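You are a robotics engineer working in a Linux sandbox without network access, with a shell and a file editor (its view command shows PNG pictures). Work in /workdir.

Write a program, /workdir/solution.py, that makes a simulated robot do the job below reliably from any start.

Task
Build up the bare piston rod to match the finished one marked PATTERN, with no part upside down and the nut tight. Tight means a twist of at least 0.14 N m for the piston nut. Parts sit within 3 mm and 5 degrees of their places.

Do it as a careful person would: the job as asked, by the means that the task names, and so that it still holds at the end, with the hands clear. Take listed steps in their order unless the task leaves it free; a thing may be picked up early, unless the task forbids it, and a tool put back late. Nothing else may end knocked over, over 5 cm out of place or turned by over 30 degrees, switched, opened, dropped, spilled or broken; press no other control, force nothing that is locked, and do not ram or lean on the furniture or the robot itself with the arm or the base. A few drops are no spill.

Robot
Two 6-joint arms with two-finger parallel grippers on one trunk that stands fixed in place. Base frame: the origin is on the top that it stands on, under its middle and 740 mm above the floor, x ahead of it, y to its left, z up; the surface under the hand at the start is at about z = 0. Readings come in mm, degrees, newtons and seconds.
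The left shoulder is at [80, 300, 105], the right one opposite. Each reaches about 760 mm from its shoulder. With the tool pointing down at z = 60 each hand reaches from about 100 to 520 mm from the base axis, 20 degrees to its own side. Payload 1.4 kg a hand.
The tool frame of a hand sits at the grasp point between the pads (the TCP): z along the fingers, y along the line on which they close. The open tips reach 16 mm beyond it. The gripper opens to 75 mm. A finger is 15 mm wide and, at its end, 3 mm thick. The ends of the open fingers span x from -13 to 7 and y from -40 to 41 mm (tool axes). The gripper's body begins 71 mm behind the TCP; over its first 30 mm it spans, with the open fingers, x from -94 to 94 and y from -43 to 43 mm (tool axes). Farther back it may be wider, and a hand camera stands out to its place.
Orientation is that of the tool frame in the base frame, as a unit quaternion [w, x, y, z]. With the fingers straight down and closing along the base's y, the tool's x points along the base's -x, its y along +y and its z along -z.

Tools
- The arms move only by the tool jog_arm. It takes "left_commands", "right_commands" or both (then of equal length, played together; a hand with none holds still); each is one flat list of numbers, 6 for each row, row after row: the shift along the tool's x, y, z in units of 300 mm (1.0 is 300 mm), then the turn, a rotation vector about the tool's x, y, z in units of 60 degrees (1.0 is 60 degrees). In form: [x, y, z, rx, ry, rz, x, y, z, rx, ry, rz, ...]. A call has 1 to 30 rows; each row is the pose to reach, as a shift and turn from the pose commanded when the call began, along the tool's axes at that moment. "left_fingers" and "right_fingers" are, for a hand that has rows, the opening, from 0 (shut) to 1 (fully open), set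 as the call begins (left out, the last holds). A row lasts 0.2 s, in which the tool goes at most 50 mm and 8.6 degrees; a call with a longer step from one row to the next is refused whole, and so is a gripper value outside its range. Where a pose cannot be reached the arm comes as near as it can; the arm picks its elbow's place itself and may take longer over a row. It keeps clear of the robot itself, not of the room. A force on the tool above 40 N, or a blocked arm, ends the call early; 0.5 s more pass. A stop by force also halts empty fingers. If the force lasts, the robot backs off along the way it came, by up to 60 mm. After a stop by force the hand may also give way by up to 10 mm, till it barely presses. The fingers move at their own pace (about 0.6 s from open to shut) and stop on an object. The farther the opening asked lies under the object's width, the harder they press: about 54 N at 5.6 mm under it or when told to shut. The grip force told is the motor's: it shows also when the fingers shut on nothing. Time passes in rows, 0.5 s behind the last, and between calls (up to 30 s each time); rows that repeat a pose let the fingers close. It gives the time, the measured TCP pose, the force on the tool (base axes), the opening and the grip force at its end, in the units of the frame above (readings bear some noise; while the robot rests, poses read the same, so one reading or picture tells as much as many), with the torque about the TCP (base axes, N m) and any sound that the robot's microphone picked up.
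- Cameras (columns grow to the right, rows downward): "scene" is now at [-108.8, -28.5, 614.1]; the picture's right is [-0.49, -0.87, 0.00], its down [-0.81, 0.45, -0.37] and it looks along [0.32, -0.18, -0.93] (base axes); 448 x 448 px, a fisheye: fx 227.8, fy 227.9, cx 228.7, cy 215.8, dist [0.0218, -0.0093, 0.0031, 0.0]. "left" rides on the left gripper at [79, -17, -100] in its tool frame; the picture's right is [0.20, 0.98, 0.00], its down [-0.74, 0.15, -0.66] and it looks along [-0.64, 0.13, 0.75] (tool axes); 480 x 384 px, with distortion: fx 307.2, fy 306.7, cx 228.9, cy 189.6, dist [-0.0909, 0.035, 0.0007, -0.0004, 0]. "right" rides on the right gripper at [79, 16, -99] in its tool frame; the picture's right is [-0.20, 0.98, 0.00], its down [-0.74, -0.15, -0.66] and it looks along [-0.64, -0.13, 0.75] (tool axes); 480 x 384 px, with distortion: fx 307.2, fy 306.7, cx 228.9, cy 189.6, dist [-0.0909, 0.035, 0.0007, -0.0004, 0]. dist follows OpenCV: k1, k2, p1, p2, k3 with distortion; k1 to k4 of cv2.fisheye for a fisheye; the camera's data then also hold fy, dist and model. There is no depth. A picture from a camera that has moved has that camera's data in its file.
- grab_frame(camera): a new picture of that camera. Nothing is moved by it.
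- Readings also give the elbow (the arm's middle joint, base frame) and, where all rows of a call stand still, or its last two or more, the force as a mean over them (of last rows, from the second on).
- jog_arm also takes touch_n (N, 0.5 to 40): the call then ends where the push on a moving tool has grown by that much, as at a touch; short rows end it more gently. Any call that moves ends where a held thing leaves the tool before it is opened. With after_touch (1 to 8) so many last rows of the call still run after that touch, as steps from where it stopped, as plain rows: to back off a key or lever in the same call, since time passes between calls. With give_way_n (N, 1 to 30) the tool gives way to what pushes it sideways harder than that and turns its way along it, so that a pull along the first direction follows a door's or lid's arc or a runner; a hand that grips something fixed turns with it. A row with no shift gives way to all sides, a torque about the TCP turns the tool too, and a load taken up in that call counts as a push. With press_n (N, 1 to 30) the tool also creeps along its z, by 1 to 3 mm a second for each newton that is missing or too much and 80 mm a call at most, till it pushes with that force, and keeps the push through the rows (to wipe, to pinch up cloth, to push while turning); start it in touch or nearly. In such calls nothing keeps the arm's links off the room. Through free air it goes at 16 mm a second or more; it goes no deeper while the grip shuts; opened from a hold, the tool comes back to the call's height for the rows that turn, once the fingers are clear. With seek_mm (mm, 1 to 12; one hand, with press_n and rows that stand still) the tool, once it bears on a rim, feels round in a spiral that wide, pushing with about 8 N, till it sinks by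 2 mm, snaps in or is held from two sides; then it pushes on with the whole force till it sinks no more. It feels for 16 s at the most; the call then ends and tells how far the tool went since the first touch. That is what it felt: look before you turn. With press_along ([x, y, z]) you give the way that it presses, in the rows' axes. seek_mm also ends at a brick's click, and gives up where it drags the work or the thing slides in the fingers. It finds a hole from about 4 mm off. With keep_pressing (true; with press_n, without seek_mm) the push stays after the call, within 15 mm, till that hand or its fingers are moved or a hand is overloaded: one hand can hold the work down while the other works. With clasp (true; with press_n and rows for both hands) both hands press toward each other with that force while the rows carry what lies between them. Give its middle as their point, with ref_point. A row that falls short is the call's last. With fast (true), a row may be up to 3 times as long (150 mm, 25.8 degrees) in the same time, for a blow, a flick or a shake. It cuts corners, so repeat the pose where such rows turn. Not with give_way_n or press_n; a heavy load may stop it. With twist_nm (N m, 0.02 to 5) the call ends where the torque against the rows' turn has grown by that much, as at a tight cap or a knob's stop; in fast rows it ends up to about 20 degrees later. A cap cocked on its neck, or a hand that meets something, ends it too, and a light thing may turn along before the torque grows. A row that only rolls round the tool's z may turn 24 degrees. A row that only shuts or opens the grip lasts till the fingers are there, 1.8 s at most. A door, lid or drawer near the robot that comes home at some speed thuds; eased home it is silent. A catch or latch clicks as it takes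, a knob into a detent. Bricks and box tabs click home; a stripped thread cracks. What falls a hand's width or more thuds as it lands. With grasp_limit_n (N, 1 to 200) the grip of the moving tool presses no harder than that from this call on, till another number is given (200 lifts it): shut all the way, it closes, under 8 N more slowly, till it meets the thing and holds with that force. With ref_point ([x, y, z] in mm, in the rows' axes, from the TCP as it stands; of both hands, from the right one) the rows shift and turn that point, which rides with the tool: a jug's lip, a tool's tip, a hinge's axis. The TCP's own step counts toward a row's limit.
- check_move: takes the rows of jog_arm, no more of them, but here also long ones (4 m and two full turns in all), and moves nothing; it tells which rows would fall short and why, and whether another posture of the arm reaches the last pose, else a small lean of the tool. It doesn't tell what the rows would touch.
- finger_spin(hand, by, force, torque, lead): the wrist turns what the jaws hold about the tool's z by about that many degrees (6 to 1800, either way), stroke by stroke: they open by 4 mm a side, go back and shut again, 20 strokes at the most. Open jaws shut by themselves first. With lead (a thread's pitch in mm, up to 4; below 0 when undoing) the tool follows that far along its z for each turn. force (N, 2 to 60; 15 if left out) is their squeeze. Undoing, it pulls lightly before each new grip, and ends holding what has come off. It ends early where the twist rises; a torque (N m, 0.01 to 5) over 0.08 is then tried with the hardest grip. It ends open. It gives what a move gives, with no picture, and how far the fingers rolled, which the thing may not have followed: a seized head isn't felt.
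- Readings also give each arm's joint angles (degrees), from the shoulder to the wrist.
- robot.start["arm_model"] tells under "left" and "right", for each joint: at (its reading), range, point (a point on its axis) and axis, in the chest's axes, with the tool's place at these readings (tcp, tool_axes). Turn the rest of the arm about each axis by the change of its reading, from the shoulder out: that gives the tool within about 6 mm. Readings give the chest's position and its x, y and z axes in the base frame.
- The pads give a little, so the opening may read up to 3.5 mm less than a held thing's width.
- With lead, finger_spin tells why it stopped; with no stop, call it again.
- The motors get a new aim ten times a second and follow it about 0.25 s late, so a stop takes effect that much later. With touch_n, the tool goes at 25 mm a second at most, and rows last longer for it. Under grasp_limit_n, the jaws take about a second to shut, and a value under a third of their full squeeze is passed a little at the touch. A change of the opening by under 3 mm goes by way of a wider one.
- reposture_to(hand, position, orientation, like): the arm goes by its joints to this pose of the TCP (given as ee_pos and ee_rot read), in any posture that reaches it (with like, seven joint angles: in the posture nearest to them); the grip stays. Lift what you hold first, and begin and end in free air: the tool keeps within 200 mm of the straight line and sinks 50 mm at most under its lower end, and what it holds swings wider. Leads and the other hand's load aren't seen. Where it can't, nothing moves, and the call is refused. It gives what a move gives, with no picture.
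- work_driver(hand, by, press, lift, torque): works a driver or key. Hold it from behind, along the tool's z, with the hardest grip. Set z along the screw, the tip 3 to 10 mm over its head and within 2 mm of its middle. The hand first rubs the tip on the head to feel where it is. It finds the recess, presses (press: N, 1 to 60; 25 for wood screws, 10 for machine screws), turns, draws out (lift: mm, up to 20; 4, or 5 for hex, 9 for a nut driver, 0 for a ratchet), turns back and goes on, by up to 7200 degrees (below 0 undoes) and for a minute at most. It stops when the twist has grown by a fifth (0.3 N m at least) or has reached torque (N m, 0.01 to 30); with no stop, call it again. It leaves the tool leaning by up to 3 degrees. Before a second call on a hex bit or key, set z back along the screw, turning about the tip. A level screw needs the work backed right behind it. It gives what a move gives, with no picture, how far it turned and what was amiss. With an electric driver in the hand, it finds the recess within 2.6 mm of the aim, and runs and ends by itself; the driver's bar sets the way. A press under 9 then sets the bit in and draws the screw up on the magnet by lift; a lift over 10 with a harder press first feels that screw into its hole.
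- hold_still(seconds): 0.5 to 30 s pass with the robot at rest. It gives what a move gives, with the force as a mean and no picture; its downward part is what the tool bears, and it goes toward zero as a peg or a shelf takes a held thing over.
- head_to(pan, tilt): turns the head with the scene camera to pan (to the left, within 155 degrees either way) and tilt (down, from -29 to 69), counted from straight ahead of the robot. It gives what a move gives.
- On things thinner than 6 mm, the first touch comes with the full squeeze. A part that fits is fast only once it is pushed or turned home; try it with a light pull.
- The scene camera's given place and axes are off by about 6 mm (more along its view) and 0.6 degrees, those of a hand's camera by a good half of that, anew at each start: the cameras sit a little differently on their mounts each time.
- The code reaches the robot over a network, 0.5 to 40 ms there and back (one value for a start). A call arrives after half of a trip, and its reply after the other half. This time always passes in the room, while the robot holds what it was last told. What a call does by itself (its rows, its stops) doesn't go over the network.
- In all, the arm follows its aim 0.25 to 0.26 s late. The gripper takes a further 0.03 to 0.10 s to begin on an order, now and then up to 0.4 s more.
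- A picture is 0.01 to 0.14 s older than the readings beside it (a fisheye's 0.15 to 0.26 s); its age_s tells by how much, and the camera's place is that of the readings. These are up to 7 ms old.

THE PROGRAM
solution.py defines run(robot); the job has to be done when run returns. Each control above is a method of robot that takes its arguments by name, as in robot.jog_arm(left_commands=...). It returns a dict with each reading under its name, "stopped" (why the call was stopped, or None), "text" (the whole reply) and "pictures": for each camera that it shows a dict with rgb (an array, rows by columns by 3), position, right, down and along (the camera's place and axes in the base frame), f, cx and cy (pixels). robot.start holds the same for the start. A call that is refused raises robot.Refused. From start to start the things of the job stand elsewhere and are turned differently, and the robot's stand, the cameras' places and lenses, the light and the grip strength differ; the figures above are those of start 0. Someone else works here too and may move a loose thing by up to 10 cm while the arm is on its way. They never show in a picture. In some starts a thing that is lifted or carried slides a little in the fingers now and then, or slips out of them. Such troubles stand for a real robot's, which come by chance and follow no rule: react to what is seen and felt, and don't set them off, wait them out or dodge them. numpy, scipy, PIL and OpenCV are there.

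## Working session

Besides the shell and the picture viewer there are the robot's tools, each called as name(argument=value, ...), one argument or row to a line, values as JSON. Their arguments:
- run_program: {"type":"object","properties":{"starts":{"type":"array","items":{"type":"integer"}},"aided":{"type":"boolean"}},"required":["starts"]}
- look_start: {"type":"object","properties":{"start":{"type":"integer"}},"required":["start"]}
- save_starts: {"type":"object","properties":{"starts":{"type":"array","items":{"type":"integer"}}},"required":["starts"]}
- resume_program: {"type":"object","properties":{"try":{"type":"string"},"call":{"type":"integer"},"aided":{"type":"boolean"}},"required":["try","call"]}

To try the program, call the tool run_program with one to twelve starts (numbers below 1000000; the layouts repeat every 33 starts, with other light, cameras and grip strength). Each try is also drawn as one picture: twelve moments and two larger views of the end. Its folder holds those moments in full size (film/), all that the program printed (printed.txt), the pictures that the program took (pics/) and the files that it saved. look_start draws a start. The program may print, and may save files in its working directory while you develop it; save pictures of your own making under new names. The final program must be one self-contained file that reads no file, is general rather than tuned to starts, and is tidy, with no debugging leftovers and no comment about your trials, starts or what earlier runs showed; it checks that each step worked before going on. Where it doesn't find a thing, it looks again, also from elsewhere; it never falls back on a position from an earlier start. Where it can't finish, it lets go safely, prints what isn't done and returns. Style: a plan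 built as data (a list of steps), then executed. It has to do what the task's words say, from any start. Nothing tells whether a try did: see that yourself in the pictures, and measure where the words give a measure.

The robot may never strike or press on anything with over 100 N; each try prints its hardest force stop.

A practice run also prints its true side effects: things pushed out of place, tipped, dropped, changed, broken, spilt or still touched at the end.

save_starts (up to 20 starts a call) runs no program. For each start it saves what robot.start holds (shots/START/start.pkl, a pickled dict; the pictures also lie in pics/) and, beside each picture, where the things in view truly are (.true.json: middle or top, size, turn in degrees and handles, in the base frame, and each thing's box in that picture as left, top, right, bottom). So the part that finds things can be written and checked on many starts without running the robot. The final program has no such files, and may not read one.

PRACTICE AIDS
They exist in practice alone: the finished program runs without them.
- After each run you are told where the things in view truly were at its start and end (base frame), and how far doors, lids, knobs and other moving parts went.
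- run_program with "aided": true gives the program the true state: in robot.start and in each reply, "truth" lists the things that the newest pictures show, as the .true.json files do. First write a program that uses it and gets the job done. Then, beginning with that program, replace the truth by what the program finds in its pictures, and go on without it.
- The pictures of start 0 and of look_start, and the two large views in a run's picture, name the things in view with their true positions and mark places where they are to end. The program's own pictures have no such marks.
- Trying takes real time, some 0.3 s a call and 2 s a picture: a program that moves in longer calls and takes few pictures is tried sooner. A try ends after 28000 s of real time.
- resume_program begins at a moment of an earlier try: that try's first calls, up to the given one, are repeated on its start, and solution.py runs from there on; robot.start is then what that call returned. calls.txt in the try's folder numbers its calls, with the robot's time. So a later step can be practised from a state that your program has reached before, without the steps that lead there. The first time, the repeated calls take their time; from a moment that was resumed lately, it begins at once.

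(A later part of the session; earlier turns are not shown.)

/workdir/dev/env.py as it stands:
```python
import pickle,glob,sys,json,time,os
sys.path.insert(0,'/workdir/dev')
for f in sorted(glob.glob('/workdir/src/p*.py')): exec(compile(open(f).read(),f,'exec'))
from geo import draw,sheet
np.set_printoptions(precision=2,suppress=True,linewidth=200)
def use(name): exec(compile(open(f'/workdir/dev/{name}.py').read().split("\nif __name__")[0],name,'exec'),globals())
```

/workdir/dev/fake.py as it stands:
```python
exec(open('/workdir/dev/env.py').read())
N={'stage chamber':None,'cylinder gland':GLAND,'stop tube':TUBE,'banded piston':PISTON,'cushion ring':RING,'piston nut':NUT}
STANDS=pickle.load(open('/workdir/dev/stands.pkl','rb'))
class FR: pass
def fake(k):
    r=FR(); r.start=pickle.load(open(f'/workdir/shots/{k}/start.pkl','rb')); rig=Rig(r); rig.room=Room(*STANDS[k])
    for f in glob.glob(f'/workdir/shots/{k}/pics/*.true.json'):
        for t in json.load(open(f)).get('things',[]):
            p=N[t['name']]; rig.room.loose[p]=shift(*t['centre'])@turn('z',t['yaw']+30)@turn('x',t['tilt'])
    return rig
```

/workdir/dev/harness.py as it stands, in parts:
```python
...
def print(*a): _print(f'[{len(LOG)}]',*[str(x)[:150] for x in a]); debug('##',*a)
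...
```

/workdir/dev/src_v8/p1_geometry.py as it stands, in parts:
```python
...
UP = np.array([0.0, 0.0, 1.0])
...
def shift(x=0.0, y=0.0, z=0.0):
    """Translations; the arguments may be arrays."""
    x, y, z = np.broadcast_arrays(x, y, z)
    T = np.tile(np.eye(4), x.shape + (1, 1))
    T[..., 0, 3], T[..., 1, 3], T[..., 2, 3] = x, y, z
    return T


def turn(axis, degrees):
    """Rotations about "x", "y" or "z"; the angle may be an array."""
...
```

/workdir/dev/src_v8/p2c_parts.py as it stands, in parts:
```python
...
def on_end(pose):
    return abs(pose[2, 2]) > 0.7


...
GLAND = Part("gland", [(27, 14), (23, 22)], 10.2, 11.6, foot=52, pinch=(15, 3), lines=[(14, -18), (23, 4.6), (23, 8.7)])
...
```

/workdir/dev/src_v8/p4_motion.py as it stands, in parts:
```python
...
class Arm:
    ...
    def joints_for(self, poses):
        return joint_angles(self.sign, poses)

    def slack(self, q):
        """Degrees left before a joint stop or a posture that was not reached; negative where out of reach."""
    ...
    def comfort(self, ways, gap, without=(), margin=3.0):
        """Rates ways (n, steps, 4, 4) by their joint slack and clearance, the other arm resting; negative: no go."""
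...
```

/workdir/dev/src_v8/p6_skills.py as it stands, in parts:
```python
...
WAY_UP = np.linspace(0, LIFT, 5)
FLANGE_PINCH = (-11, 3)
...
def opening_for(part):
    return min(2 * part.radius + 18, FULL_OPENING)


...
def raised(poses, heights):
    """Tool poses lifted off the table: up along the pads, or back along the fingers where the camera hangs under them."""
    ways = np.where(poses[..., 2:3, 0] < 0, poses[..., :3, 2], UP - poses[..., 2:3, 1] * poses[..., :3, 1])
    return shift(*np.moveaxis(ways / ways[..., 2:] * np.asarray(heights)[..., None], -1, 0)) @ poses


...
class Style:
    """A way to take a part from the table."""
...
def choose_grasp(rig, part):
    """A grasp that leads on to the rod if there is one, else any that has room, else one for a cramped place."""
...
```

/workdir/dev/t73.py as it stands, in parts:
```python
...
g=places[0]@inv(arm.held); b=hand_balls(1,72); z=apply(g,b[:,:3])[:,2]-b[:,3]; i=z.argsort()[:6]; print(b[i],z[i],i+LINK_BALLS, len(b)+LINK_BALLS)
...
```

run_program(
  starts=[144,145,146,147,148,149,152,154,156,157,158,165],
)

```text
start 144: the program ran to its end; ended at 605 s after 206 calls; force stops 0; side effects: none; picture: runs/037_start144/film.png
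truly, at the start (base frame, mm): cylinder gland middle [297.0, 157.0, 18.0], turned -59.0 degrees; stop tube middle [259.0, -207.0, 15.0], turned -66.0 degrees; banded piston middle [514.0, 194.0, 13.0], turned 51.0 degrees; cushion ring middle [367.0, -46.0, 6.0], turned -21.0 degrees
truly, at the end (base frame, mm): cylinder gland middle [140.0, 313.0, 18.0], turned 155.0 degrees; stop tube middle [259.0, -207.0, 15.0], turned -66.0 degrees; banded piston middle [514.0, 194.0, 13.0], turned 51.0 degrees; cushion ring middle [367.0, -46.0, 6.0], turned -21.0 degrees
read the PATTERN: the nut is not seen in its place
put the gland on the rod: the right arm was stopped on its way: stopped in row 15 (right hand): the held thing left the tool; the commanded pose is now the measured one
put the gland on the rod: no hand gets at the gland
put the gland on the rod: no hand gets at the gland
put the gland on the rod: no hand gets at the gland
put the gland on the rod: no hand gets at the gland
put the gland on the rod: no hand gets at the gland
put the gland on the rod: no hand gets at the gland
put the gland on the rod: no hand gets at the gland
put the gland on the rod: no hand gets at the gland
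put the gland on the rod: no hand gets at the gland
put the gland on the rod: no hand gets at the gland
put the gland on the rod: no hand gets at the gland
put the gland on the rod: no hand gets at the gland
put the gland on the rod: no hand gets at the gland
put the gland on the rod: no hand gets at the gland
Not done: put the gland on the rod; put the stop tube on the rod; put the piston on the rod; put the cushion ring on the rod; put the nut on the rod; screw the nut tight; compare the rod with the PATTERN

start 145: the program ran to its end; ended at 714 s after 465 calls; force stops 0; side effects: none; picture: runs/037_start145/film.png
truly, at the start (base frame, mm): cylinder gland middle [406.0, 90.0, 18.0], turned -97.0 degrees; stop tube middle [366.0, -281.0, 15.0], turned 149.0 degrees; banded piston middle [428.0, -137.0, 13.0], turned -52.0 degrees; cushion ring middle [207.0, -4.0, 6.0], turned 6.0 degrees
truly, at the end (base frame, mm): cylinder gland middle [330.0, -75.0, 70.0], turned -95.0 degrees; stop tube middle [330.0, -75.0, 103.0], turned -174.0 degrees; banded piston middle [330.0, -75.0, 155.0], turned -46.0 degrees; cushion ring middle [330.0, -75.0, 174.0], turned 119.0 degrees; piston nut middle [330.0, -75.0, 189.0], turned 64.0 degrees
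put the gland on the rod: the left arm was stopped: stopped in row 10 (left hand): the held thing left the tool; the commanded pose is now the measured one
put the gland on the rod: the gland is not where it was
Done.

start 146: the program ran to its end; ended at 622 s after 348 calls; force stops 0; side effects: none; picture: runs/037_start146/film.png
truly, at the start (base frame, mm): cylinder gland middle [136.0, 84.0, 18.0], turned -115.0 degrees; stop tube middle [330.0, -352.0, 15.0], turned 173.0 degrees; banded piston middle [330.0, -188.0, 13.0], turned 171.0 degrees; cushion ring middle [217.0, 222.0, 6.0], turned 167.0 degrees; piston nut middle [184.0, -72.0, 9.0], turned 130.0 degrees
truly, at the end (base frame, mm): cylinder gland middle [280.0, -25.0, 70.0], turned -16.0 degrees; stop tube middle [280.0, -25.0, 103.0], turned -134.0 degrees; banded piston middle [280.0, -25.0, 155.0], turned -177.0 degrees; cushion ring middle [280.0, -25.0, 174.0], turned -99.0 degrees; piston nut middle [280.0, -25.0, 189.0], turned 126.0 degrees
put the piston on the rod: the right arm was stopped: stopped in row 12 (right hand): the held thing left the tool; the commanded pose is now the measured one
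Done.

start 147: the program ran to its end; ended at 703 s after 455 calls; force stops 0; side effects: none; picture: runs/037_start147/film.png
truly, at the start (base frame, mm): cylinder gland middle [250.0, 69.0, 18.0], turned -94.0 degrees; stop tube middle [202.0, -85.0, 15.0], turned 7.0 degrees; banded piston middle [509.0, -159.0, 13.0], turned 37.0 degrees; cushion ring middle [353.0, -24.0, 6.0], turned -10.0 degrees; piston nut middle [249.0, -254.0, 9.0], turned -154.0 degrees
truly, at the end (base frame, mm): cylinder gland middle [330.0, -125.0, 70.0], turned -40.0 degrees; stop tube middle [330.0, -125.0, 103.0], turned 127.0 degrees; banded piston middle [330.0, -125.0, 155.0], turned 26.0 degrees; cushion ring middle [330.0, -125.0, 174.0], turned 97.0 degrees; piston nut middle [330.0, -125.0, 189.0], turned -31.0 degrees
put the piston on the rod: the piston is not where it was
put the piston on the rod: the piston is not where it was
Done.

start 148: the program ran to its end; ended at 874 s after 512 calls; force stops 0; side effects: none; picture: runs/037_start148/film.png
truly, at the start (base frame, mm): 
truly, at the end (base frame, mm): cylinder gland middle [230.0, -75.0, 70.0], turned 13.0 degrees; stop tube middle [230.0, -75.0, 103.0], turned 111.0 degrees; banded piston middle [230.0, -75.0, 155.0], turned 130.0 degrees; cushion ring middle [230.0, -75.0, 174.0], turned 76.0 degrees; piston nut middle [230.0, -75.0, 189.0], turned -110.0 degrees
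put the gland on the rod: the right arm finds no clear way
put the gland on the rod: the right arm finds no clear way
put the gland on the rod: the right arm finds no clear way
put the gland on the rod: the right arm finds no clear way
put the gland on the rod: the right arm finds no clear way
put the gland on the rod: the right arm finds no clear way
put the gland on the rod: the right arm finds no clear way
put the gland on the rod: the right arm finds no clear way
put the gland on the rod: the right arm finds no clear way
put the gland on the rod: the right arm was stopped: stopped in row 14 (right hand): the held thing left the tool; the commanded pose is now the measured one
put the gland on the rod: the right arm was stopped on its way: stopped in row 13 (right hand): the held thing left the tool; the commanded pose is now the measured one
put the piston on the rod: the right arm was stopped on its way: stopped in row 10 (right hand): the held thing left the tool; the commanded pose is now the measured one
put the nut on the rod: the nut is not where it was
Done.

start 149: the program ran to its end; ended at 925 s after 470 calls; force stops 0; side effects: none; picture: runs/037_start149/film.png
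truly, at the start (base frame, mm): 
truly, at the end (base frame, mm): cylinder gland middle [330.0, 25.0, 70.0], turned -52.0 degrees; stop tube middle [330.0, 25.0, 103.0], turned 118.0 degrees; banded piston middle [330.0, 25.0, 155.0], turned -60.0 degrees; cushion ring middle [330.0, 25.0, 174.0], turned -55.0 degrees; piston nut middle [330.0, 25.0, 189.0], turned 76.0 degrees
put the stop tube on the rod: the left arm was stopped on its way: stopped in row 8 (left hand): the held thing left the tool; the commanded pose is now the measured one
put the nut on the rod: the right arm was stopped on its way: stopped in row 13 (right hand): the held thing left the tool; the commanded pose is now the measured one
put the nut on the rod: no hand gets at the nut
put the nut on the rod: no hand gets at the nut
put the nut on the rod: no hand gets at the nut
put the nut on the rod: the nut does not go onto the rod
Done.

start 152: the program ran to its end; ended at 707 s after 446 calls; force stops 0; side effects: none; picture: runs/037_start152/film.png
truly, at the start (base frame, mm): cylinder gland middle [300.0, 69.0, 18.0], turned -68.0 degrees; stop tube middle [230.0, -168.0, 15.0], turned 65.0 degrees; banded piston middle [126.0, 18.0, 13.0], turned 134.0 degrees; piston nut middle [366.0, -282.0, 9.0], turned 135.0 degrees
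truly, at the end (base frame, mm): cylinder gland middle [230.0, -25.0, 70.0], turned -82.0 degrees; stop tube middle [230.0, -25.0, 103.0], turned -15.0 degrees; banded piston middle [230.0, -25.0, 155.0], turned -105.0 degrees; cushion ring middle [230.0, -25.0, 174.0], turned -119.0 degrees; piston nut middle [230.0, -25.0, 189.0], turned -167.0 degrees
Done.

start 154: the program ran to its end; ended at 731 s after 429 calls; force stops 0; side effects: none; picture: runs/037_start154/film.png
truly, at the start (base frame, mm): 
truly, at the end (base frame, mm): cylinder gland middle [330.0, 25.0, 70.0], turned 131.0 degrees; stop tube middle [330.0, 25.0, 103.0], turned 140.0 degrees; banded piston middle [330.0, 25.0, 155.0], turned 88.0 degrees; cushion ring middle [330.0, 25.0, 174.0], turned -41.0 degrees; piston nut middle [330.0, 25.0, 189.0], turned 110.0 degrees
put the gland on the rod: the gland is not where it was
put the gland on the rod: the gland is not where it was
put the gland on the rod: the left arm was stopped on its way: stopped in row 19 (left hand): the held thing left the tool; the commanded pose is now the measured one
put the gland on the rod: the right arm was stopped: stopped in row 16 (right hand): the held thing left the tool; the commanded pose is now the measured one
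Done.

start 156: the program ran to its end; ended at 941 s after 287 calls; force stops 0; side effects: none; picture: runs/037_start156/film.png
truly, at the start (base frame, mm): cylinder gland middle [190.0, 172.0, 18.0], turned -63.0 degrees; stop tube middle [178.0, -86.0, 15.0], turned 106.0 degrees; banded piston middle [374.0, -29.0, 13.0], turned -18.0 degrees; cushion ring middle [227.0, 84.0, 6.0], turned -21.0 degrees; piston nut middle [77.0, 63.0, 9.0], turned -159.0 degrees
truly, at the end (base frame, mm): cylinder gland middle [150.0, 301.0, 26.0], turned -178.0 degrees; stop tube middle [178.0, -86.0, 15.0], turned 106.0 degrees; banded piston middle [374.0, -29.0, 13.0], turned -18.0 degrees; cushion ring middle [227.0, 84.0, 6.0], turned -21.0 degrees; piston nut middle [77.0, 63.0, 9.0], turned -159.0 degrees
put the gland on the rod: the right arm was stopped on its way: stopped in row 12 (right hand): the held thing left the tool; the commanded pose is now the measured one
put the gland on the rod: no hand gets at the gland
put the gland on the rod: no hand gets at the gland
put the gland on the rod: no hand gets at the gland
put the gland on the rod: no hand gets at the gland
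put the gland on the rod: no hand gets at the gland
put the gland on the rod: no hand gets at the gland
put the gland on the rod: no hand gets at the gland
put the gland on the rod: no hand gets at the gland
put the gland on the rod: no hand gets at the gland
put the gland on the rod: no hand gets at the gland
put the gland on the rod: no hand gets at the gland
put the gland on the rod: no hand gets at the gland
put the gland on the rod: no hand gets at the gland
put the gland on the rod: no hand gets at the gland
Not done: put the gland on the rod; put the stop tube on the rod; put the piston on the rod; put the cushion ring on the rod; put the nut on the rod; screw the nut tight; compare the rod with the PATTERN

start 157: the program ran to its end; ended at 635 s after 347 calls; force stops 0; side effects: none; picture: runs/037_start157/film.png
truly, at the start (base frame, mm): cylinder gland middle [149.0, 82.0, 18.0], turned -102.0 degrees; stop tube middle [383.0, -59.0, 15.0], turned 6.0 degrees; banded piston middle [148.0, -37.0, 13.0], turned -83.0 degrees; cushion ring middle [316.0, 236.0, 6.0], turned 143.0 degrees
truly, at the end (base frame, mm): cylinder gland middle [280.0, -25.0, 70.0], turned -126.0 degrees; stop tube middle [280.0, -25.0, 103.0], turned -101.0 degrees; banded piston middle [280.0, -25.0, 155.0], turned 149.0 degrees; cushion ring middle [280.0, -25.0, 174.0], turned 99.0 degrees; piston nut middle [280.0, -25.0, 189.0], turned -177.0 degrees
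Done.

start 158: the program ran to its end; ended at 613 s after 352 calls; force stops 0; side effects: none; picture: runs/037_start158/film.png
truly, at the start (base frame, mm): cylinder gland middle [221.0, 173.0, 18.0], turned -62.0 degrees; stop tube middle [418.0, -44.0, 15.0], turned -44.0 degrees; banded piston middle [398.0, 132.0, 13.0], turned 178.0 degrees; cushion ring middle [250.0, 64.0, 6.0], turned 125.0 degrees
truly, at the end (base frame, mm): cylinder gland middle [330.0, 25.0, 70.0], turned 67.0 degrees; stop tube middle [330.0, 25.0, 103.0], turned 84.0 degrees; banded piston middle [330.0, 25.0, 155.0], turned -62.0 degrees; cushion ring middle [330.0, 25.0, 174.0], turned 132.0 degrees; piston nut middle [330.0, 25.0, 189.0], turned 14.0 degrees
Done.

start 165: the program ran to its end; ended at 716 s after 439 calls; force stops 0; side effects: none; picture: runs/037_start165/film.png
truly, at the start (base frame, mm): 
truly, at the end (base frame, mm): cylinder gland middle [230.0, -25.0, 70.0], turned -49.0 degrees; stop tube middle [230.0, -25.0, 103.0], turned -157.0 degrees; banded piston middle [230.0, -25.0, 155.0], turned 8.0 degrees; cushion ring middle [230.0, -25.0, 174.0], turned 16.0 degrees; piston nut middle [230.0, -25.0, 189.0], turned 130.0 degrees
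put the piston on the rod: the piston is not where it was
Done.
```

```bash
cd /workdir; md5sum solution.py dev/final_v4.py; ls runs/037_start144 runs/037_start144/pics | head -100; cat runs/037_start144/calls.txt | cut -c1-200 | sed -n 40,100p
```

```text
4cd0a0b097f72ecce68c69ae5ba93806  solution.py
4cd0a0b097f72ecce68c69ae5ba93806  dev/final_v4.py
runs/037_start144:
calls.txt
film
film.png
pics
printed.txt
solution.py

runs/037_start144/pics:
000_left.json
000_left.png
000_right.json
000_right.png
000_scene.json
000_scene.png
002_scene.json
002_scene.png
006_left.json
006_left.png
009_left.json
009_left.png
012_left.json
012_left.png
015_left.json
015_left.png
018_left.json
018_left.png
020_left.json
020_left.png
023_left.json
023_left.png
027_right.json
027_right.png
030_right.json
030_right.png
034_right.json
034_right.png
037_right.json
037_right.png
040_right.json
040_right.png
043_right.json
043_right.png
046_right.json
046_right.png
050_left.json
050_left.png
053_left.json
053_left.png
056_scene.json
056_scene.png
058_left.json
058_left.png
062_right.json
062_right.png
066_left.json
066_left.png
070_right.json
070_right.png
072_right.json
072_right.png
075_right.json
075_right.png
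078_right.json
078_right.png
085_right.json
085_right.png
088_right.json
088_right.png
094_scene.json
094_scene.png
097_right.json
097_right.png
101_scene.json
101_scene.png
103_right.json
103_right.png
107_left.json
107_left.png
111_right.json
111_right.png
115_left.json
115_left.png
118_scene.json
118_scene.png
120_left.json
120_left.png
124_left.json
124_left.png
126_left.json
126_left.png
130_scene.json
130_scene.png
132_right.json
132_right.png
136_scene.json
136_scene.png
138_right.json
138_right.png
142_scene.json
40 104.0 s jog_arm
41 104.0 s grab_frame
42 107.5 s jog_arm
43 107.5 s grab_frame
44 110.8 s jog_arm
45 114.2 s jog_arm
46 114.2 s grab_frame
47 118.0 s jog_arm
48 121.7 s jog_arm
49 121.7 s grab_frame
50 125.8 s jog_arm
51 129.2 s jog_arm
52 129.2 s grab_frame
53 130.8 s jog_arm
54 130.8 s grab_frame
55 138.0 s jog_arm
56 138.0 s grab_frame
57 139.3 s jog_arm
58 141.1 s jog_arm
59 141.1 s grab_frame
60 142.6 s jog_arm
61 143.3 s jog_arm
62 144.1 s jog_arm
63 144.8 s jog_arm
64 145.5 s jog_arm
65 145.5 s grab_frame
66 147.0 s jog_arm
67 150.3 s jog_arm
68 150.3 s grab_frame
69 155.2 s jog_arm
70 157.2 s hold_still
71 158.1 s jog_arm
72 162.3 s jog_arm
73 162.3 s grab_frame
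74 163.8 s jog_arm
75 170.8 s jog_arm
76 170.8 s grab_frame
77 173.4 s hold_still
78 179.7 s jog_arm
79 179.7 s grab_frame
80 187.3 s jog_arm
81 187.3 s grab_frame
82 198.0 s jog_arm
83 201.7 s jog_arm
84 201.7 s grab_frame
85 211.2 s jog_arm
86 214.8 s jog_arm
87 214.8 s grab_frame
88 224.7 s jog_arm
89 228.3 s jog_arm
90 228.3 s grab_frame
91 230.8 s hold_still
92 234.4 s jog_arm
93 234.4 s grab_frame
94 239.2 s jog_arm
95 239.2 s grab_frame
96 252.8 s jog_arm
97 255.9 s jog_arm
98 255.9 s grab_frame
99 265.5 s jog_arm
100 265.5 s grab_frame
```

View /workdir/runs/037_start144/film.png

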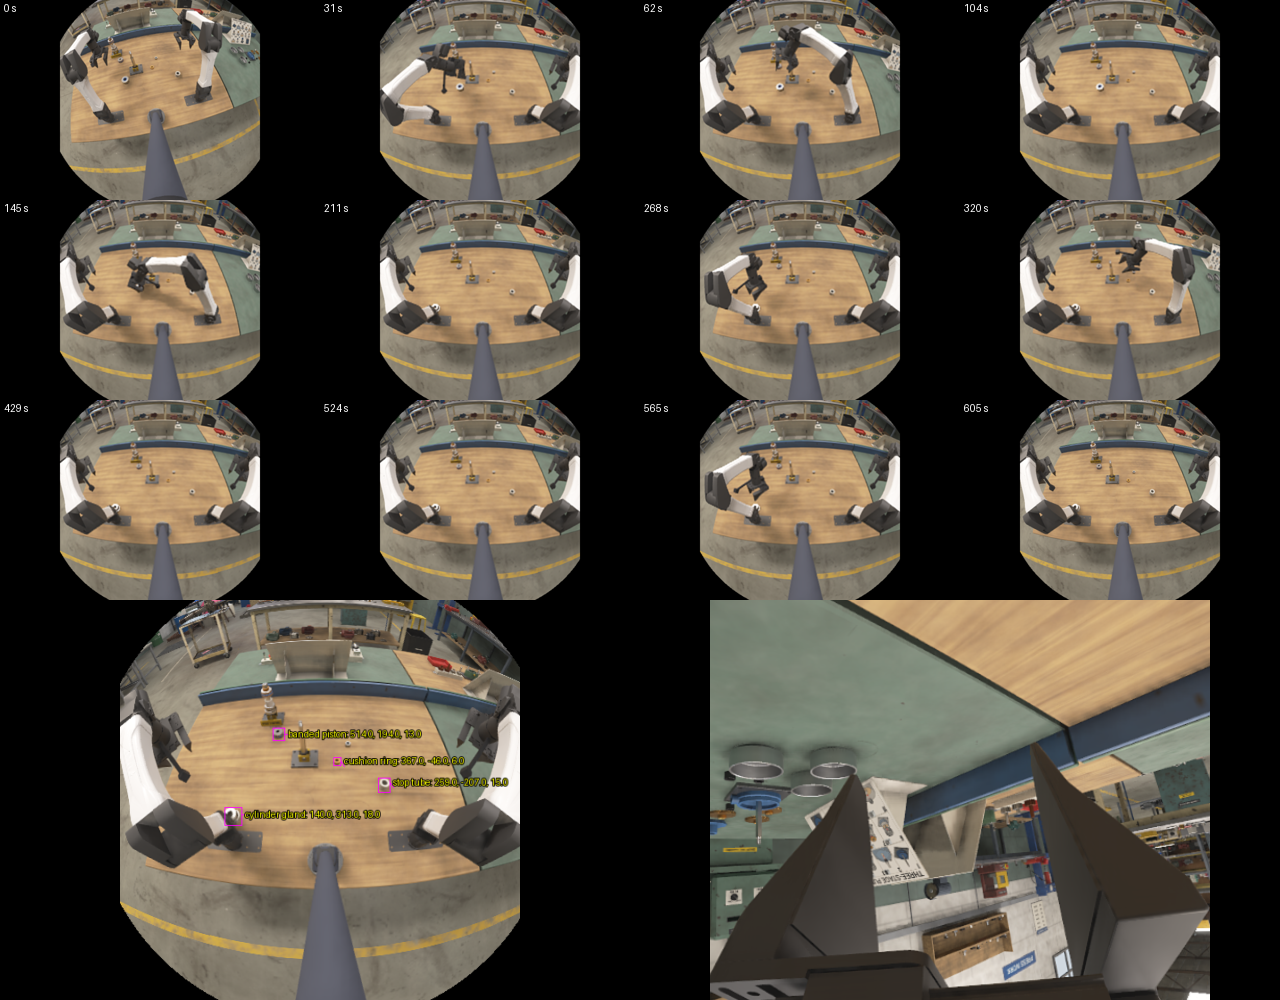

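View /workdir/runs/037_start156/film.png

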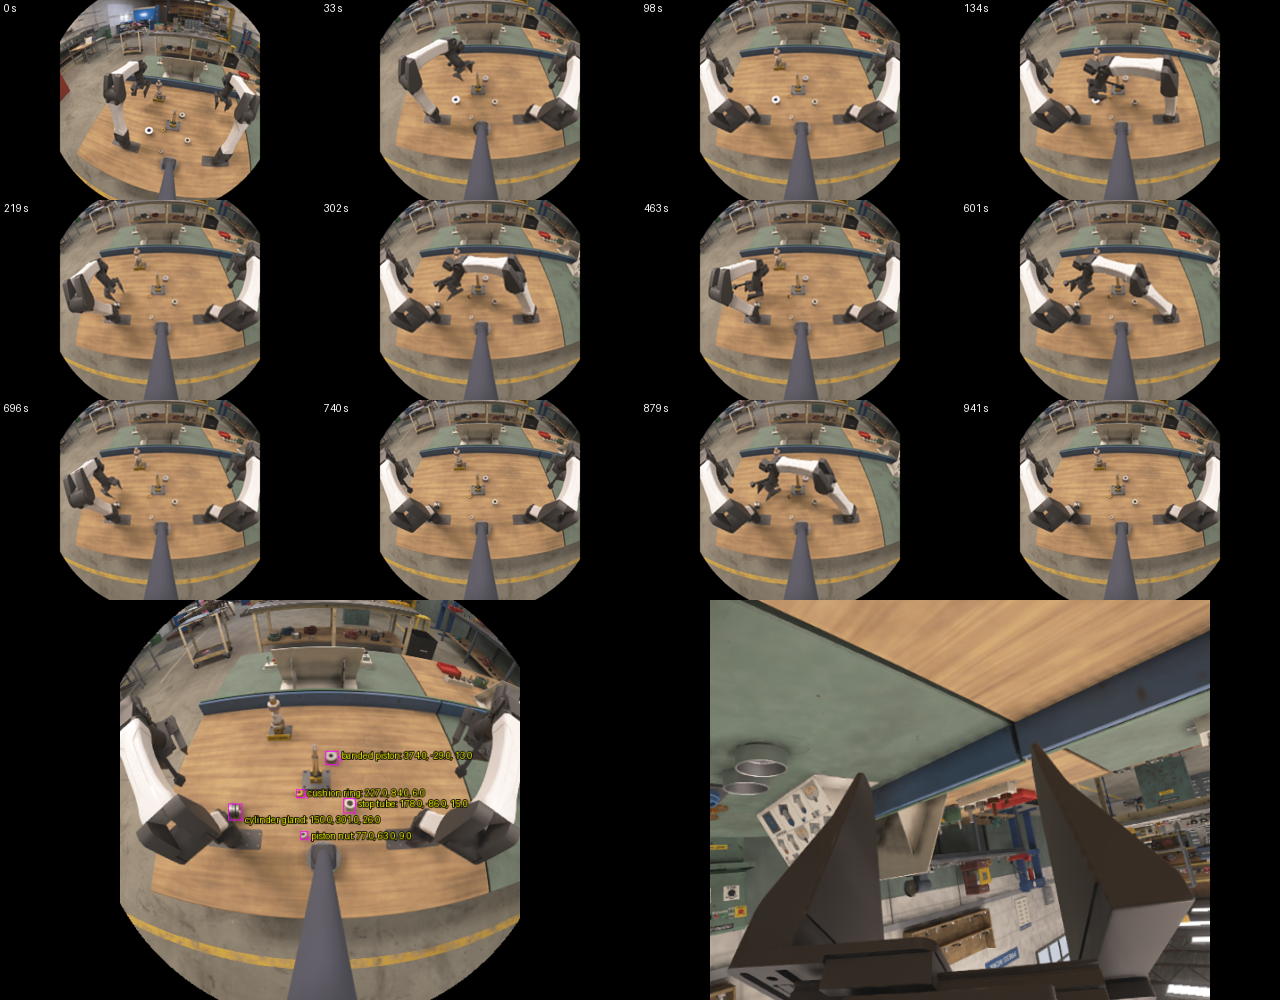

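```bash
cd /workdir; cat dev/t69.py; cat dev/mont.py; ls runs/037_start156/pics | grep png | tr '\n' ' '; python - <<'E'
import cv2,numpy as np
ims=[cv2.imread(f'/workdir/runs/{p}.png') for p in ('037_start144/pics/115_left','037_start144/pics/120_left','037_start144/pics/132_right','037_start144/pics/138_right')]
cv2.imwrite('/workdir/dev/m.png',np.vstack([np.hstack(ims[:2]),np.hstack(ims[2:])]))
E
```

```text
exec(open('/workdir/dev/fake.py').read())
def debug(*a): pass
from multiprocessing import Pool
def cases(k,n,where):
    rng=np.random.default_rng(k); rig=fake(k)
    starts=dict(rig.room.loose); rod=rig.room.stand[:3,3]
    for i,part in enumerate(PARTS):
        rig.room.seated=list(PARTS[:i]); rig.room.loose={p:T for p,T in starts.items() if p in PARTS[i+1:]}
        got=0
        if where=='parts' and not rig.room.loose: continue
        while got<n:
            rig.room.loose.pop(part,None)
            c={'stand':rod,'post':np.r_[40,0,0],'base':np.r_[110,rng.choice([-250,250]),0],'parts':rod if not rig.room.loose else list(rig.room.loose.values())[rng.integers(len(rig.room.loose))][:3,3]*[1,1,0]}[where]
            p=c+rng.uniform(-110,110,3)*[1,1,0]
            if p[0]<20: continue
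            lying=rng.random()<(.35 if where in('stand','parts') else .7); yaw=rng.uniform(0,360)
            T=shift(*p)@turn('z',yaw)@(part.on_side if lying else part.on_end[rng.integers(len(part.on_end))])
            b=part.balls(); fr=(rig.room.free_around(apply(T,b[:,:3]))-b[:,3]/1.2).min()
            if not 0<fr<12: continue
            got+=1; rig.room.loose[part]=T
            yield rig,part,T,lying,fr
def one(a):
    k,where=a; out=[]
    for rig,part,T,lying,fr in cases(k,4 if where=='stand' else 2,where):
        g=choose_grasp(rig,part)
        out.append((k,part.name,lying,T,round(fr),g.rating,g.style.pitch,g.style.tips,g.style.margin,g.style.by_faces,g.for_rod))
    return out
if __name__=='__main__':
  for where in sys.argv[1:]:
    with Pool() as P: R=sum(P.map(one,[(k,where) for k in range(33)]),[])
    pickle.dump(R,open(f'/workdir/dev/t69{where}.pkl','wb')); print('==',where)
    for p in PARTS:
        for l in (True,False):
            r=[x for x in R if x[1]==p.name and x[2]==l]
            print(p.name,'lying' if l else 'on end',len(r),'no grasp',sum(x[5]<=0 for x in r),'cramped',sum(x[8]<1 and x[5]>0 for x in r),'high',sum(x[7]>2 and x[5]>0 for x in r), 'pitches',sorted({int(x[6]) for x in r if x[5]>0 and not x[10]}))
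import sys,glob,os
from PIL import Image, ImageDraw
def mont(files,out,cols=3,scale=1.0,crop=None):
    ims=[Image.open(f).convert('RGB') for f in files]
    if crop: ims=[i.crop(crop) for i in ims]
    w=int(max(i.width for i in ims)*scale); h=int(max(i.height for i in ims)*scale)
    W=Image.new('RGB',(w*cols,h*((len(ims)+cols-1)//cols)))
    for k,(f,i) in enumerate(zip(files,ims)):
        i=i.resize((int(i.width*scale),int(i.height*scale)),Image.LANCZOS)
        ImageDraw.Draw(i).text((3,3),'/'.join(f.split('/')[-3::2]),fill=(255,255,0))
        W.paste(i,(w*(k%cols),h*(k//cols)))
    W.save(out)
if __name__=='__main__':
    mont(sys.argv[3:],'dev/m.png',int(sys.argv[1]),float(sys.argv[2]))
000_left.png 000_right.png 000_scene.png 002_scene.png 006_left.png 009_left.png 013_left.png 016_left.png 019_left.png 021_left.png 024_left.png 030_right.png 032_right.png 036_right.png 040_right.png 044_right.png 047_right.png 049_right.png 053_left.png 056_scene.png 058_left.png 062_right.png 064_right.png 068_left.png 073_right.png 076_right.png 079_right.png 083_right.png 089_scene.png 091_left.png 094_left.png 099_right.png 103_left.png 105_left.png 108_left.png 110_left.png 113_left.png 115_left.png 118_left.png 120_left.png 124_scene.png 126_left.png 130_right.png 134_left.png 138_right.png 141_scene.png 143_left.png 146_right.png 150_left.png 154_right.png 157_scene.png 159_left.png 162_right.png 166_left.png 168_left.png 171_scene.png 173_left.png 175_left.png 179_right.png 182_left.png 184_left.png 187_left.png 189_left.png 191_left.png 194_left.png 196_left.png 198_left.png 201_scene.png 203_left.png 206_right.png 210_left.png 213_right.png 217_scene.png 219_left.png 221_left.png 224_right.png 227_right.png 230_scene.png 232_left.png 235_right.png 238_left.png 241_left.png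 244_scene.png 246_left.png 249_right.png 252_left.png 254_left.png 258_scene.png 260_left.png 263_right.png 266_left.png 268_left.png 272_scene.png 274_left.png 277_right.png 280_left.png 284_right.png 287_scene.png 289_left.png 291_left.png 294_right.png 297_left.png 300_scene.png 302_left.png 305_right.png 308_left.png 311_right.png 315_scene.png 317_left.png 320_right.png 323_left.png 325_left.png 327_left.png 330_left.png 
```

View /workdir/dev/m.png

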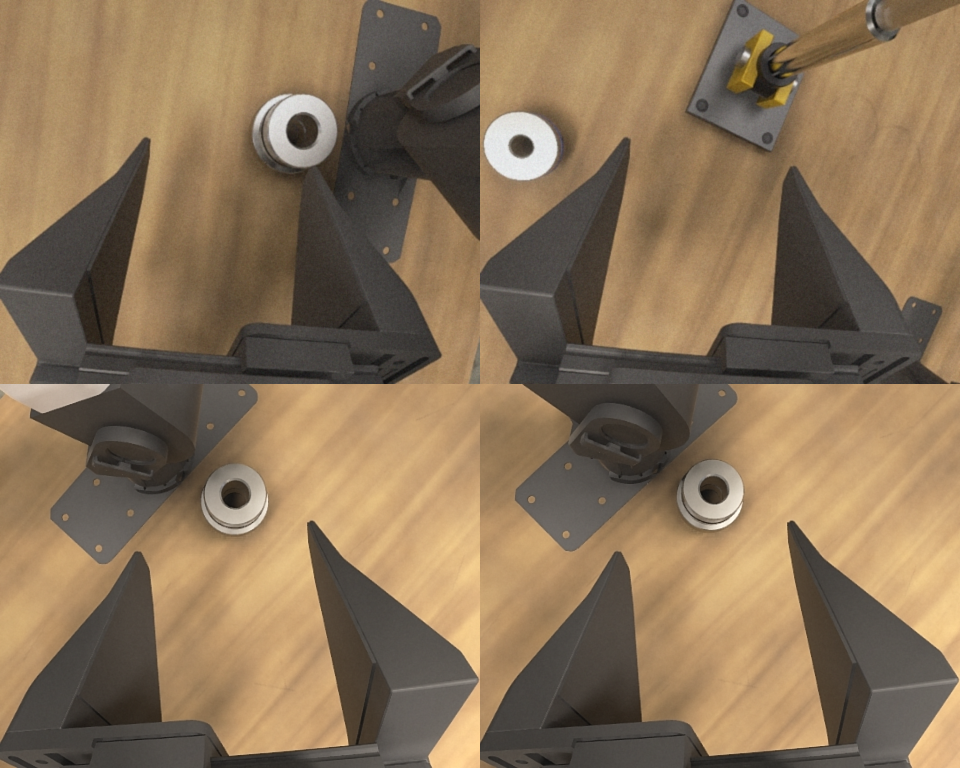

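```bash
cd /workdir; cat > dev/t89.py <<'E'
exec(open('/workdir/dev/fake.py').read())
def debug(*a): pass
def analyse(k,T):
    rig=fake(k); part=GLAND; rig.room.loose[part]=T
    print('now',choose_grasp(rig,part).rating)
    for arm in rig.arms.values():
        styles=[Style(p,part.pinch) for p in range(-75,76,15)] if on_end(T) else [Style(p,FLANGE_PINCH) for p in list(range(-150,-29,15))+list(range(30,151,15))]+[Style(p,(0,2),by_faces=True) for p in range(-75,76,15)]
        for st in styles:
            goals=st.goals(part,T); ways=raised(goals[:,None],WAY_UP)
            q=arm.joints_for(ways); sl=arm.slack(q).min(1)
            r=arm.comfort(ways,opening_for(part),('table',part),0.5)
            r0=arm.comfort(goals[:,None],opening_for(part),('table',part),0.5)
            free=sl>1.5
            print(arm.side,st.pitch,st.by_faces,'reach',free.sum(),'best',np.round(r[free].max(),1) if free.any() else None,'goal only',np.round(r0[arm.slack(q[:,0])>1.5].max(),1) if (arm.slack(q[:,0])>1.5).any() else None)
analyse(144%33,shift(140,313,18))
analyse(156%33,shift(150,301)@turn('z',-178+90)@GLAND.on_side)
E
python dev/t89.py; python - <<'E'
import cv2,numpy as np
ims=[cv2.imread(f'/workdir/runs/037_start156/pics/{p}.png') for p in ('120_left','138_right','154_right','168_left')]
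cv2.imwrite('/workdir/dev/m.png',np.vstack([np.hstack(ims[:2]),np.hstack(ims[2:])]))
E
cat dev/probe2.py | head -60
```

```text
now -0.07785832961905938
left -75 False reach 9 best -76.6 goal only -76.6
left -60 False reach 0 best None goal only -24.6
left -45 False reach 0 best None goal only 8.3
left -30 False reach 0 best None goal only 5.6
left -15 False reach 26 best -0.3 goal only -0.3
left 0 False reach 30 best -9.0 goal only -9.0
left 15 False reach 16 best -22.9 goal only -19.9
left 30 False reach 0 best None goal only -39.2
left 45 False reach 0 best None goal only None
left 60 False reach 0 best None goal only None
left 75 False reach 0 best None goal only None
right -75 False reach 0 best None goal only None
right -60 False reach 0 best None goal only None
right -45 False reach 0 best None goal only None
right -30 False reach 0 best None goal only None
right -15 False reach 0 best None goal only None
right 0 False reach 0 best None goal only None
right 15 False reach 0 best None goal only None
right 30 False reach 0 best None goal only None
right 45 False reach 13 best -30.8 goal only -30.8
right 60 False reach 18 best -15.1 goal only -12.4
right 75 False reach 17 best -41.1 goal only -41.1
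now -0.014259525526975113
left -150 False reach 0 best None goal only -14.8
left -135 False reach 1 best -16.0 goal only -13.2
left -120 False reach 1 best -20.6 goal only -12.9
left -105 False reach 3 best -12.9 goal only -12.9
left -90 False reach 1 best -27.5 goal only -13.3
left -75 False reach 0 best None goal only -13.1
left -60 False reach 0 best None goal only None
left -45 False reach 0 best None goal only None
left -30 False reach 0 best None goal only None
left 30 False reach 0 best None goal only -65.7
left 45 False reach 0 best None goal only -19.8
left 60 False reach 0 best None goal only -14.4
left 75 False reach 1 best -25.5 goal only -13.9
left 90 False reach 1 best -27.4 goal only -13.5
left 105 False reach 1 best -26.9 goal only -13.2
left 120 False reach 0 best None goal only -13.0
left 135 False reach 0 best None goal only None
left 150 False reach 0 best None goal only None
left -75 True reach 0 best None goal only None
left -60 True reach 0 best None goal only -33.7
left -45 True reach 0 best None goal only 8.9
left -30 True reach 0 best None goal only -3.9
left -15 True reach 1 best -23.5 goal only -23.5
left 0 True reach 1 best -32.9 goal only -32.9
left 15 True reach 1 best -48.5 goal only -48.5
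left 30 True reach 0 best None goal only None
left 45 True reach 0 best None goal only None
left 60 True reach 0 best None goal only None
left 75 True reach 0 best None goal only None
right -150 False reach 0 best None goal only None
right -135 False reach 0 best None goal only None
right -120 False reach 0 best None goal only None
right -105 False reach 0 best None goal only None
right -90 False reach 0 best None goal only None
right -75 False reach 0 best None goal only None
right -60 False reach 3 best -13.2 goal only -13.2
right -45 False reach 3 best -13.5 goal only -13.5
right -30 False reach 3 best -30.0 goal only -30.0
right 30 False reach 0 best None goal only None
right 45 False reach 0 best None goal only None
right 60 False reach 0 best None goal only None
right 75 False reach 0 best None goal only None
right 90 False reach 0 best None goal only None
right 105 False reach 0 best None goal only None
right 120 False reach 0 best None goal only None
right 135 False reach 0 best None goal only None
right 150 False reach 0 best None goal only None
right -75 True reach 0 best None goal only None
right -60 True reach 0 best None goal only None
right -45 True reach 0 best None goal only None
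right -30 True reach 0 best None goal only None
right -15 True reach 0 best None goal only None
right 0 True reach 0 best None goal only None
right 15 True reach 0 best None goal only None
right 30 True reach 0 best None goal only None
right 45 True reach 0 best None goal only None
right 60 True reach 0 best None goal only None
right 75 True reach 0 best None goal only None
def run(robot):
    rig=Rig(robot)
    for step in PLAN[:3]: assert carry_out(rig,step)
    for target,dist,el in [((0,0,50),(200,260),20),((0,0,50),(200,260),22),((0,0,50),(200,260),25),((0,0,40),(200,260),45),((0,0,40),(200,260),50),((-20,0,170),(260,340),15),((-20,0,170),(260,340),15),((-20,0,170),(260,340),15),((0,-90,15),(200,260),80)]:
        try: view_of(rig,np.array(target,float),dist,el)
        except Trouble as t: print(t)
    for arm in rig.arms.values(): arm.park()
run=guarded(run)
```

View /workdir/dev/m.png

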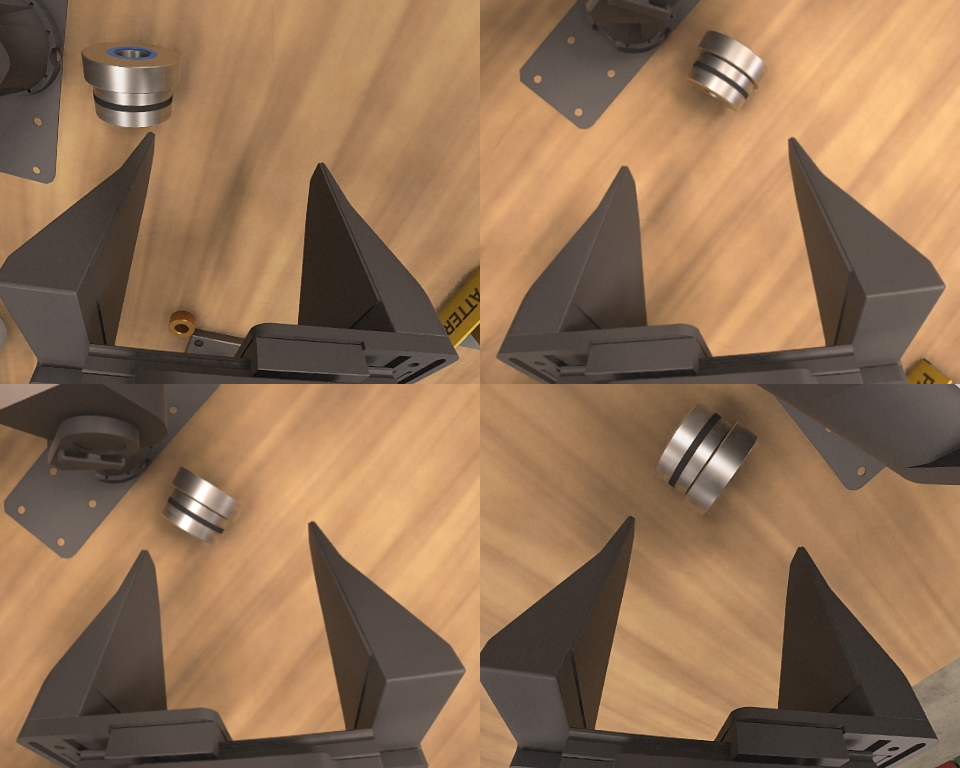

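```bash
cd /workdir; cat > dev/t90.py <<'E'
exec(open('/workdir/dev/fake.py').read())
def debug(*a): pass
def analyse(k,T):
    rig=fake(k); part=GLAND; rig.room.loose[part]=T
    arm=rig.arms['left']; print(arm.limits)
    styles=[Style(p,part.pinch) for p in range(-52,-14,7)] if on_end(T) else [Style(p,(0,2),by_faces=True) for p in range(-59,-29,7)]
    for st in styles:
        goals=st.goals(part,T)
        r0=arm.comfort(goals[:,None],opening_for(part),('table',part),0.5); g=goals[r0.argmax()]
        print(st.pitch,'goal',np.round(r0.max(),1),'q',arm.joints_for(g),'up',arm.joints_for(raised(g,70)),'back',arm.joints_for(g@shift(z=70/g[2,2])))
        for mix in (0,.5,1,1.5):
          for lift in (70,50):
            d=(1-mix)*UP+mix*goals[:,:3,2]/goals[:,2:3,2]
            ways=shift(*np.moveaxis(d[:,None]*np.linspace(0,lift,5)[:,None],-1,0))@goals[:,None]
            print('     mix',mix,lift,np.round(arm.comfort(ways,opening_for(part),('table',part),0.5).max(),1),end='')
        print()
analyse(144%33,shift(140,313,18))
analyse(156%33,shift(150,301)@turn('z',-178+90)@GLAND.on_side)
E
python dev/t90.py; grep -n "raised(" src/*.py; sed -n 1,101p src/p1_geometry.py
```

```text
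[[ -80.  -88.   30.  -88.    2. -118.]
 [ 150.  118.  175.   88.  178.  118.]]
-52 goal 1.4 q [-23.03  25.41 128.47  77.92  84.51   4.3 ] up [-23.03  14.42 123.27  94.11  84.51   4.3 ] back [-24.94  31.39  98.36 102.14  86.02   3.12]
     mix 0 70 -2.7     mix 0 50 -0.4     mix 0.5 70 -3.8     mix 0.5 50 -0.1     mix 1 70 -5.1     mix 1 50 -0.2     mix 1.5 70 -6.6     mix 1.5 50 -0.1
-45 goal 8.3 q [-18.82  18.57 130.65  75.66  86.34   3.67] up [-18.82   8.6  123.72  92.57  86.34   3.67] back [-20.03  22.46 105.54  96.93  87.2    2.81]
     mix 0 70 -2.8     mix 0 50 -0.3     mix 0.5 70 -3.2     mix 0.5 50 -0.3     mix 1 70 -3.8     mix 1 50 -0.2     mix 1.5 70 -4.6     mix 1.5 50 -0.1
-38 goal 6.8 q [-22.32  10.87 133.8   73.08  85.28   6.06] up [-22.32   1.9  125.16  90.69  85.28   6.06] back [-23.88  13.21 112.18  92.45  86.23   4.83]
     mix 0 70 -2.4     mix 0 50 1.3     mix 0.5 70 -2.3     mix 0.5 50 0.5     mix 1 70 -2.4     mix 1 50 -0.1     mix 1.5 70 -2.7     mix 1.5 50 -0.0
-31 goal 6.8 q [-21.78   3.26 136.56  70.93  85.78   7.06] up [-21.78  -4.54 126.33  88.96  85.78   7.06] back [-23.2    4.54 117.26  89.02  86.5    5.83]
     mix 0 70 -1.6     mix 0 50 3.1     mix 0.5 70 -1.2     mix 0.5 50 3.2     mix 1 70 -1.0     mix 1 50 3.1     mix 1.5 70 -0.9     mix 1.5 50 2.8
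-24 goal 4.0 q [-24.51  -5.12 139.77  68.92  85.35  10.52] up [-24.51 -11.63 128.01  87.19  85.35  10.52] back [-26.18  -4.64 122.1   86.23  86.02   8.99]
     mix 0 70 -0.5     mix 0 50 3.0     mix 0.5 70 -0.0     mix 0.5 50 3.1     mix 1 70 0.5     mix 1 50 3.1     mix 1.5 70 0.7     mix 1.5 50 3.2
-17 goal -0.6 q [-26.47 -13.89 142.91  67.39  85.51  14.88] up [-26.47 -18.91 129.75  85.57  85.51  14.88] back [-28.25 -13.98 126.31  84.21  86.01  13.17]
     mix 0 70 -0.3     mix 0 50 -0.6     mix 0.5 70 -0.0     mix 0.5 50 -0.5     mix 1 70 -0.5     mix 1 50 -0.2     mix 1.5 70 -0.6     mix 1.5 50 -0.6
[[ -80.  -88.   30.  -88.    2. -118.]
 [ 150.  118.  175.   88.  178.  118.]]
-59 goal -27.9 q [176.39  14.21 167.05  57.73  91.38  -0.83] up [176.39 -13.08 161.57  90.51  91.38  -0.83] back [177.36  12.53 136.13  90.33  90.55  -0.33]
     mix 0 70 -8.8     mix 0 50 -4.5     mix 0.5 70 -15.2     mix 0.5 50 -9.3     mix 1 70 -23.8     mix 1 50 -15.0     mix 1.5 70 -29.0     mix 1.5 50 -21.9
-52 goal -7.0 q [ -1.51  28.64 125.66  77.7   89.61   0.3 ] up [ -1.51  17.68 121.05  93.26  89.61   0.3 ] back [ -1.64  34.55  95.19 102.26  89.71   0.22]
     mix 0 70 -6.8     mix 0 50 -2.2     mix 0.5 70 -10.6     mix 0.5 50 -5.2     mix 1 70 -15.8     mix 1 50 -8.8     mix 1.5 70 -22.5     mix 1.5 50 -12.9
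-45 goal 8.9 q [ -1.49  21.64 128.59  74.76  89.64   0.36] up [ -1.49  11.51 122.26  91.22  89.64   0.36] back [ -1.6   25.2  103.51  96.29  89.72   0.28]
     mix 0 70 -4.7     mix 0 50 -0.0     mix 0.5 70 -6.8     mix 0.5 50 -1.7     mix 1 70 -9.8     mix 1 50 -3.8     mix 1.5 70 -13.6     mix 1.5 50 -6.2
-38 goal 7.8 q [ -1.46  14.42 131.63  71.95  89.67   0.43] up [ -1.46   5.19 123.66  89.15  89.67   0.43] back [ -1.56  16.36 110.11  91.53  89.73   0.34]
     mix 0 70 -2.6     mix 0 50 2.1     mix 0.5 70 -3.6     mix 0.5 50 2.3     mix 1 70 -5.0     mix 1 50 0.7     mix 1.5 70 -7.1     mix 1.5 50 -0.9
-31 goal -2.4 q [ -1.42   6.95 134.76  69.29  89.7    0.49] up [ -1.42  -1.28 125.22  87.06  89.7    0.49] back [ -1.52   7.69 115.69  87.62  89.75   0.41]
     mix 0 70 -0.6     mix 0 50 -2.4     mix 0.5 70 -0.7     mix 0.5 50 -2.4     mix 1 70 -1.1     mix 1 50 -2.4     mix 1.5 70 -2.0     mix 1.5 50 -2.4
src/p6_skills.py:26:def raised(poses, heights):
src/p6_skills.py:87:        rating = arm.comfort(raised(goals[:, None], WAY_UP), opening_for(part), ("table", part), style.margin)
src/p6_skills.py:191:    above = raised(grasp.goal, LIFT)
src/p6_skills.py:198:    if arm.comfort(raised(goal, WAY_UP[:-1])[None], opening, ("table", part), grasp.style.margin)[0] < -1.4:
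src/p6_skills.py:201:    arm.settle(raised(goal, 2 * pose[2, 3] + 10 - tip_height(goal, opening)), 2)
src/p6_skills.py:208:    arm.glide(raised(goal, LIFT), 6)
src/p6_skills.py:230:        rating = arm.comfort(raised(putting(arm, places, lean)[:, None], WAY_UP), opening_for(part), ("table",))
src/p6_skills.py:242:    arm.travel(raised(putting(arm, place, lean), LIFT))
src/p6_skills.py:247:    arm.glide(raised(arm.pose, LIFT))
"""Build up the bare piston rod to match the one marked PATTERN.

Lengths are in mm and angles in degrees. A pose is a 4 x 4 matrix in the base
frame. The arms' readings are some degrees off, so each arm is first calibrated
on the rod's stand, and all poses here are true ones unless they are named read.
"""
import itertools
from dataclasses import dataclass, replace

import cv2
import numpy as np
from scipy.optimize import least_squares
from scipy.sparse.csgraph import dijkstra
from scipy.spatial import ConvexHull
from scipy.spatial.transform import Rotation

UP = np.array([0.0, 0.0, 1.0])
SIDES = ("left", "right")


class Trouble(Exception):
    """A step did not work out; it may be tried again."""


class NoWay(Trouble):
    """No clear way leads to a pose; nothing has moved."""


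class Lost(Trouble):
    """A part was not found anywhere on the table."""


# ------------------------------------------------------------------ geometry

def unit(v):
    v = np.asarray(v, float)
    return v / np.maximum(np.linalg.norm(v, axis=-1, keepdims=True), 1e-12)


def angle(a, b):
    return float(np.degrees(np.arccos(np.clip(unit(a) @ unit(b), -1, 1))))


def shift(x=0.0, y=0.0, z=0.0):
    """Translations; the arguments may be arrays."""
    x, y, z = np.broadcast_arrays(x, y, z)
    T = np.tile(np.eye(4), x.shape + (1, 1))
    T[..., 0, 3], T[..., 1, 3], T[..., 2, 3] = x, y, z
    return T


def turn(axis, degrees):
    """Rotations about "x", "y" or "z"; the angle may be an array."""
    a = np.radians(np.asarray(degrees, float))
    i, j = {"x": (1, 2), "y": (2, 0), "z": (0, 1)}[axis]
    T = np.tile(np.eye(4), a.shape + (1, 1))
    T[..., i, i] = T[..., j, j] = np.cos(a)
    T[..., j, i], T[..., i, j] = np.sin(a), -np.sin(a)
    return T


def inv(T):
    return np.linalg.inv(T)


def apply(T, points):
    return np.asarray(points, float) @ T[:3, :3].T + T[:3, 3]


def to_pose(x):
    """The pose of a shift and a rotation vector."""
    T = shift(*x[:3])
    T[:3, :3] = Rotation.from_rotvec(x[3:6], degrees=True).as_matrix()
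    return T


def to_vector(T):
    return np.concatenate([T[..., :3, 3], Rotation.from_matrix(T[..., :3, :3]).as_rotvec(degrees=True)], -1)


def swing(a, b):
    """The least rotation that takes direction a to direction b."""
    return to_pose(np.r_[0, 0, 0, unit(np.cross(a, b) + 1e-9 * np.cross(a, [0.6, 0.8, 0])) * angle(a, b)])


def heading(T):
    return float(np.degrees(np.arctan2(T[1, 0], T[0, 0])))


def aim(azimuth, pitch):
    """A hand that closes level and points `pitch` ahead of straight down, its camera underneath."""
    return turn("z", azimuth) @ turn("y", 180.0 - np.asarray(pitch))


def line_of(a, b, step=8.0):
    """Poses on the straight way from a to b, without a."""
    x = to_vector(inv(a) @ b)
    n = max(1, int(np.ceil(max(np.linalg.norm(x[:3]), 2 * np.linalg.norm(x[3:])) / step)))
    return np.array([a @ to_pose(x * (k + 1) / n) for k in range(n)])
```

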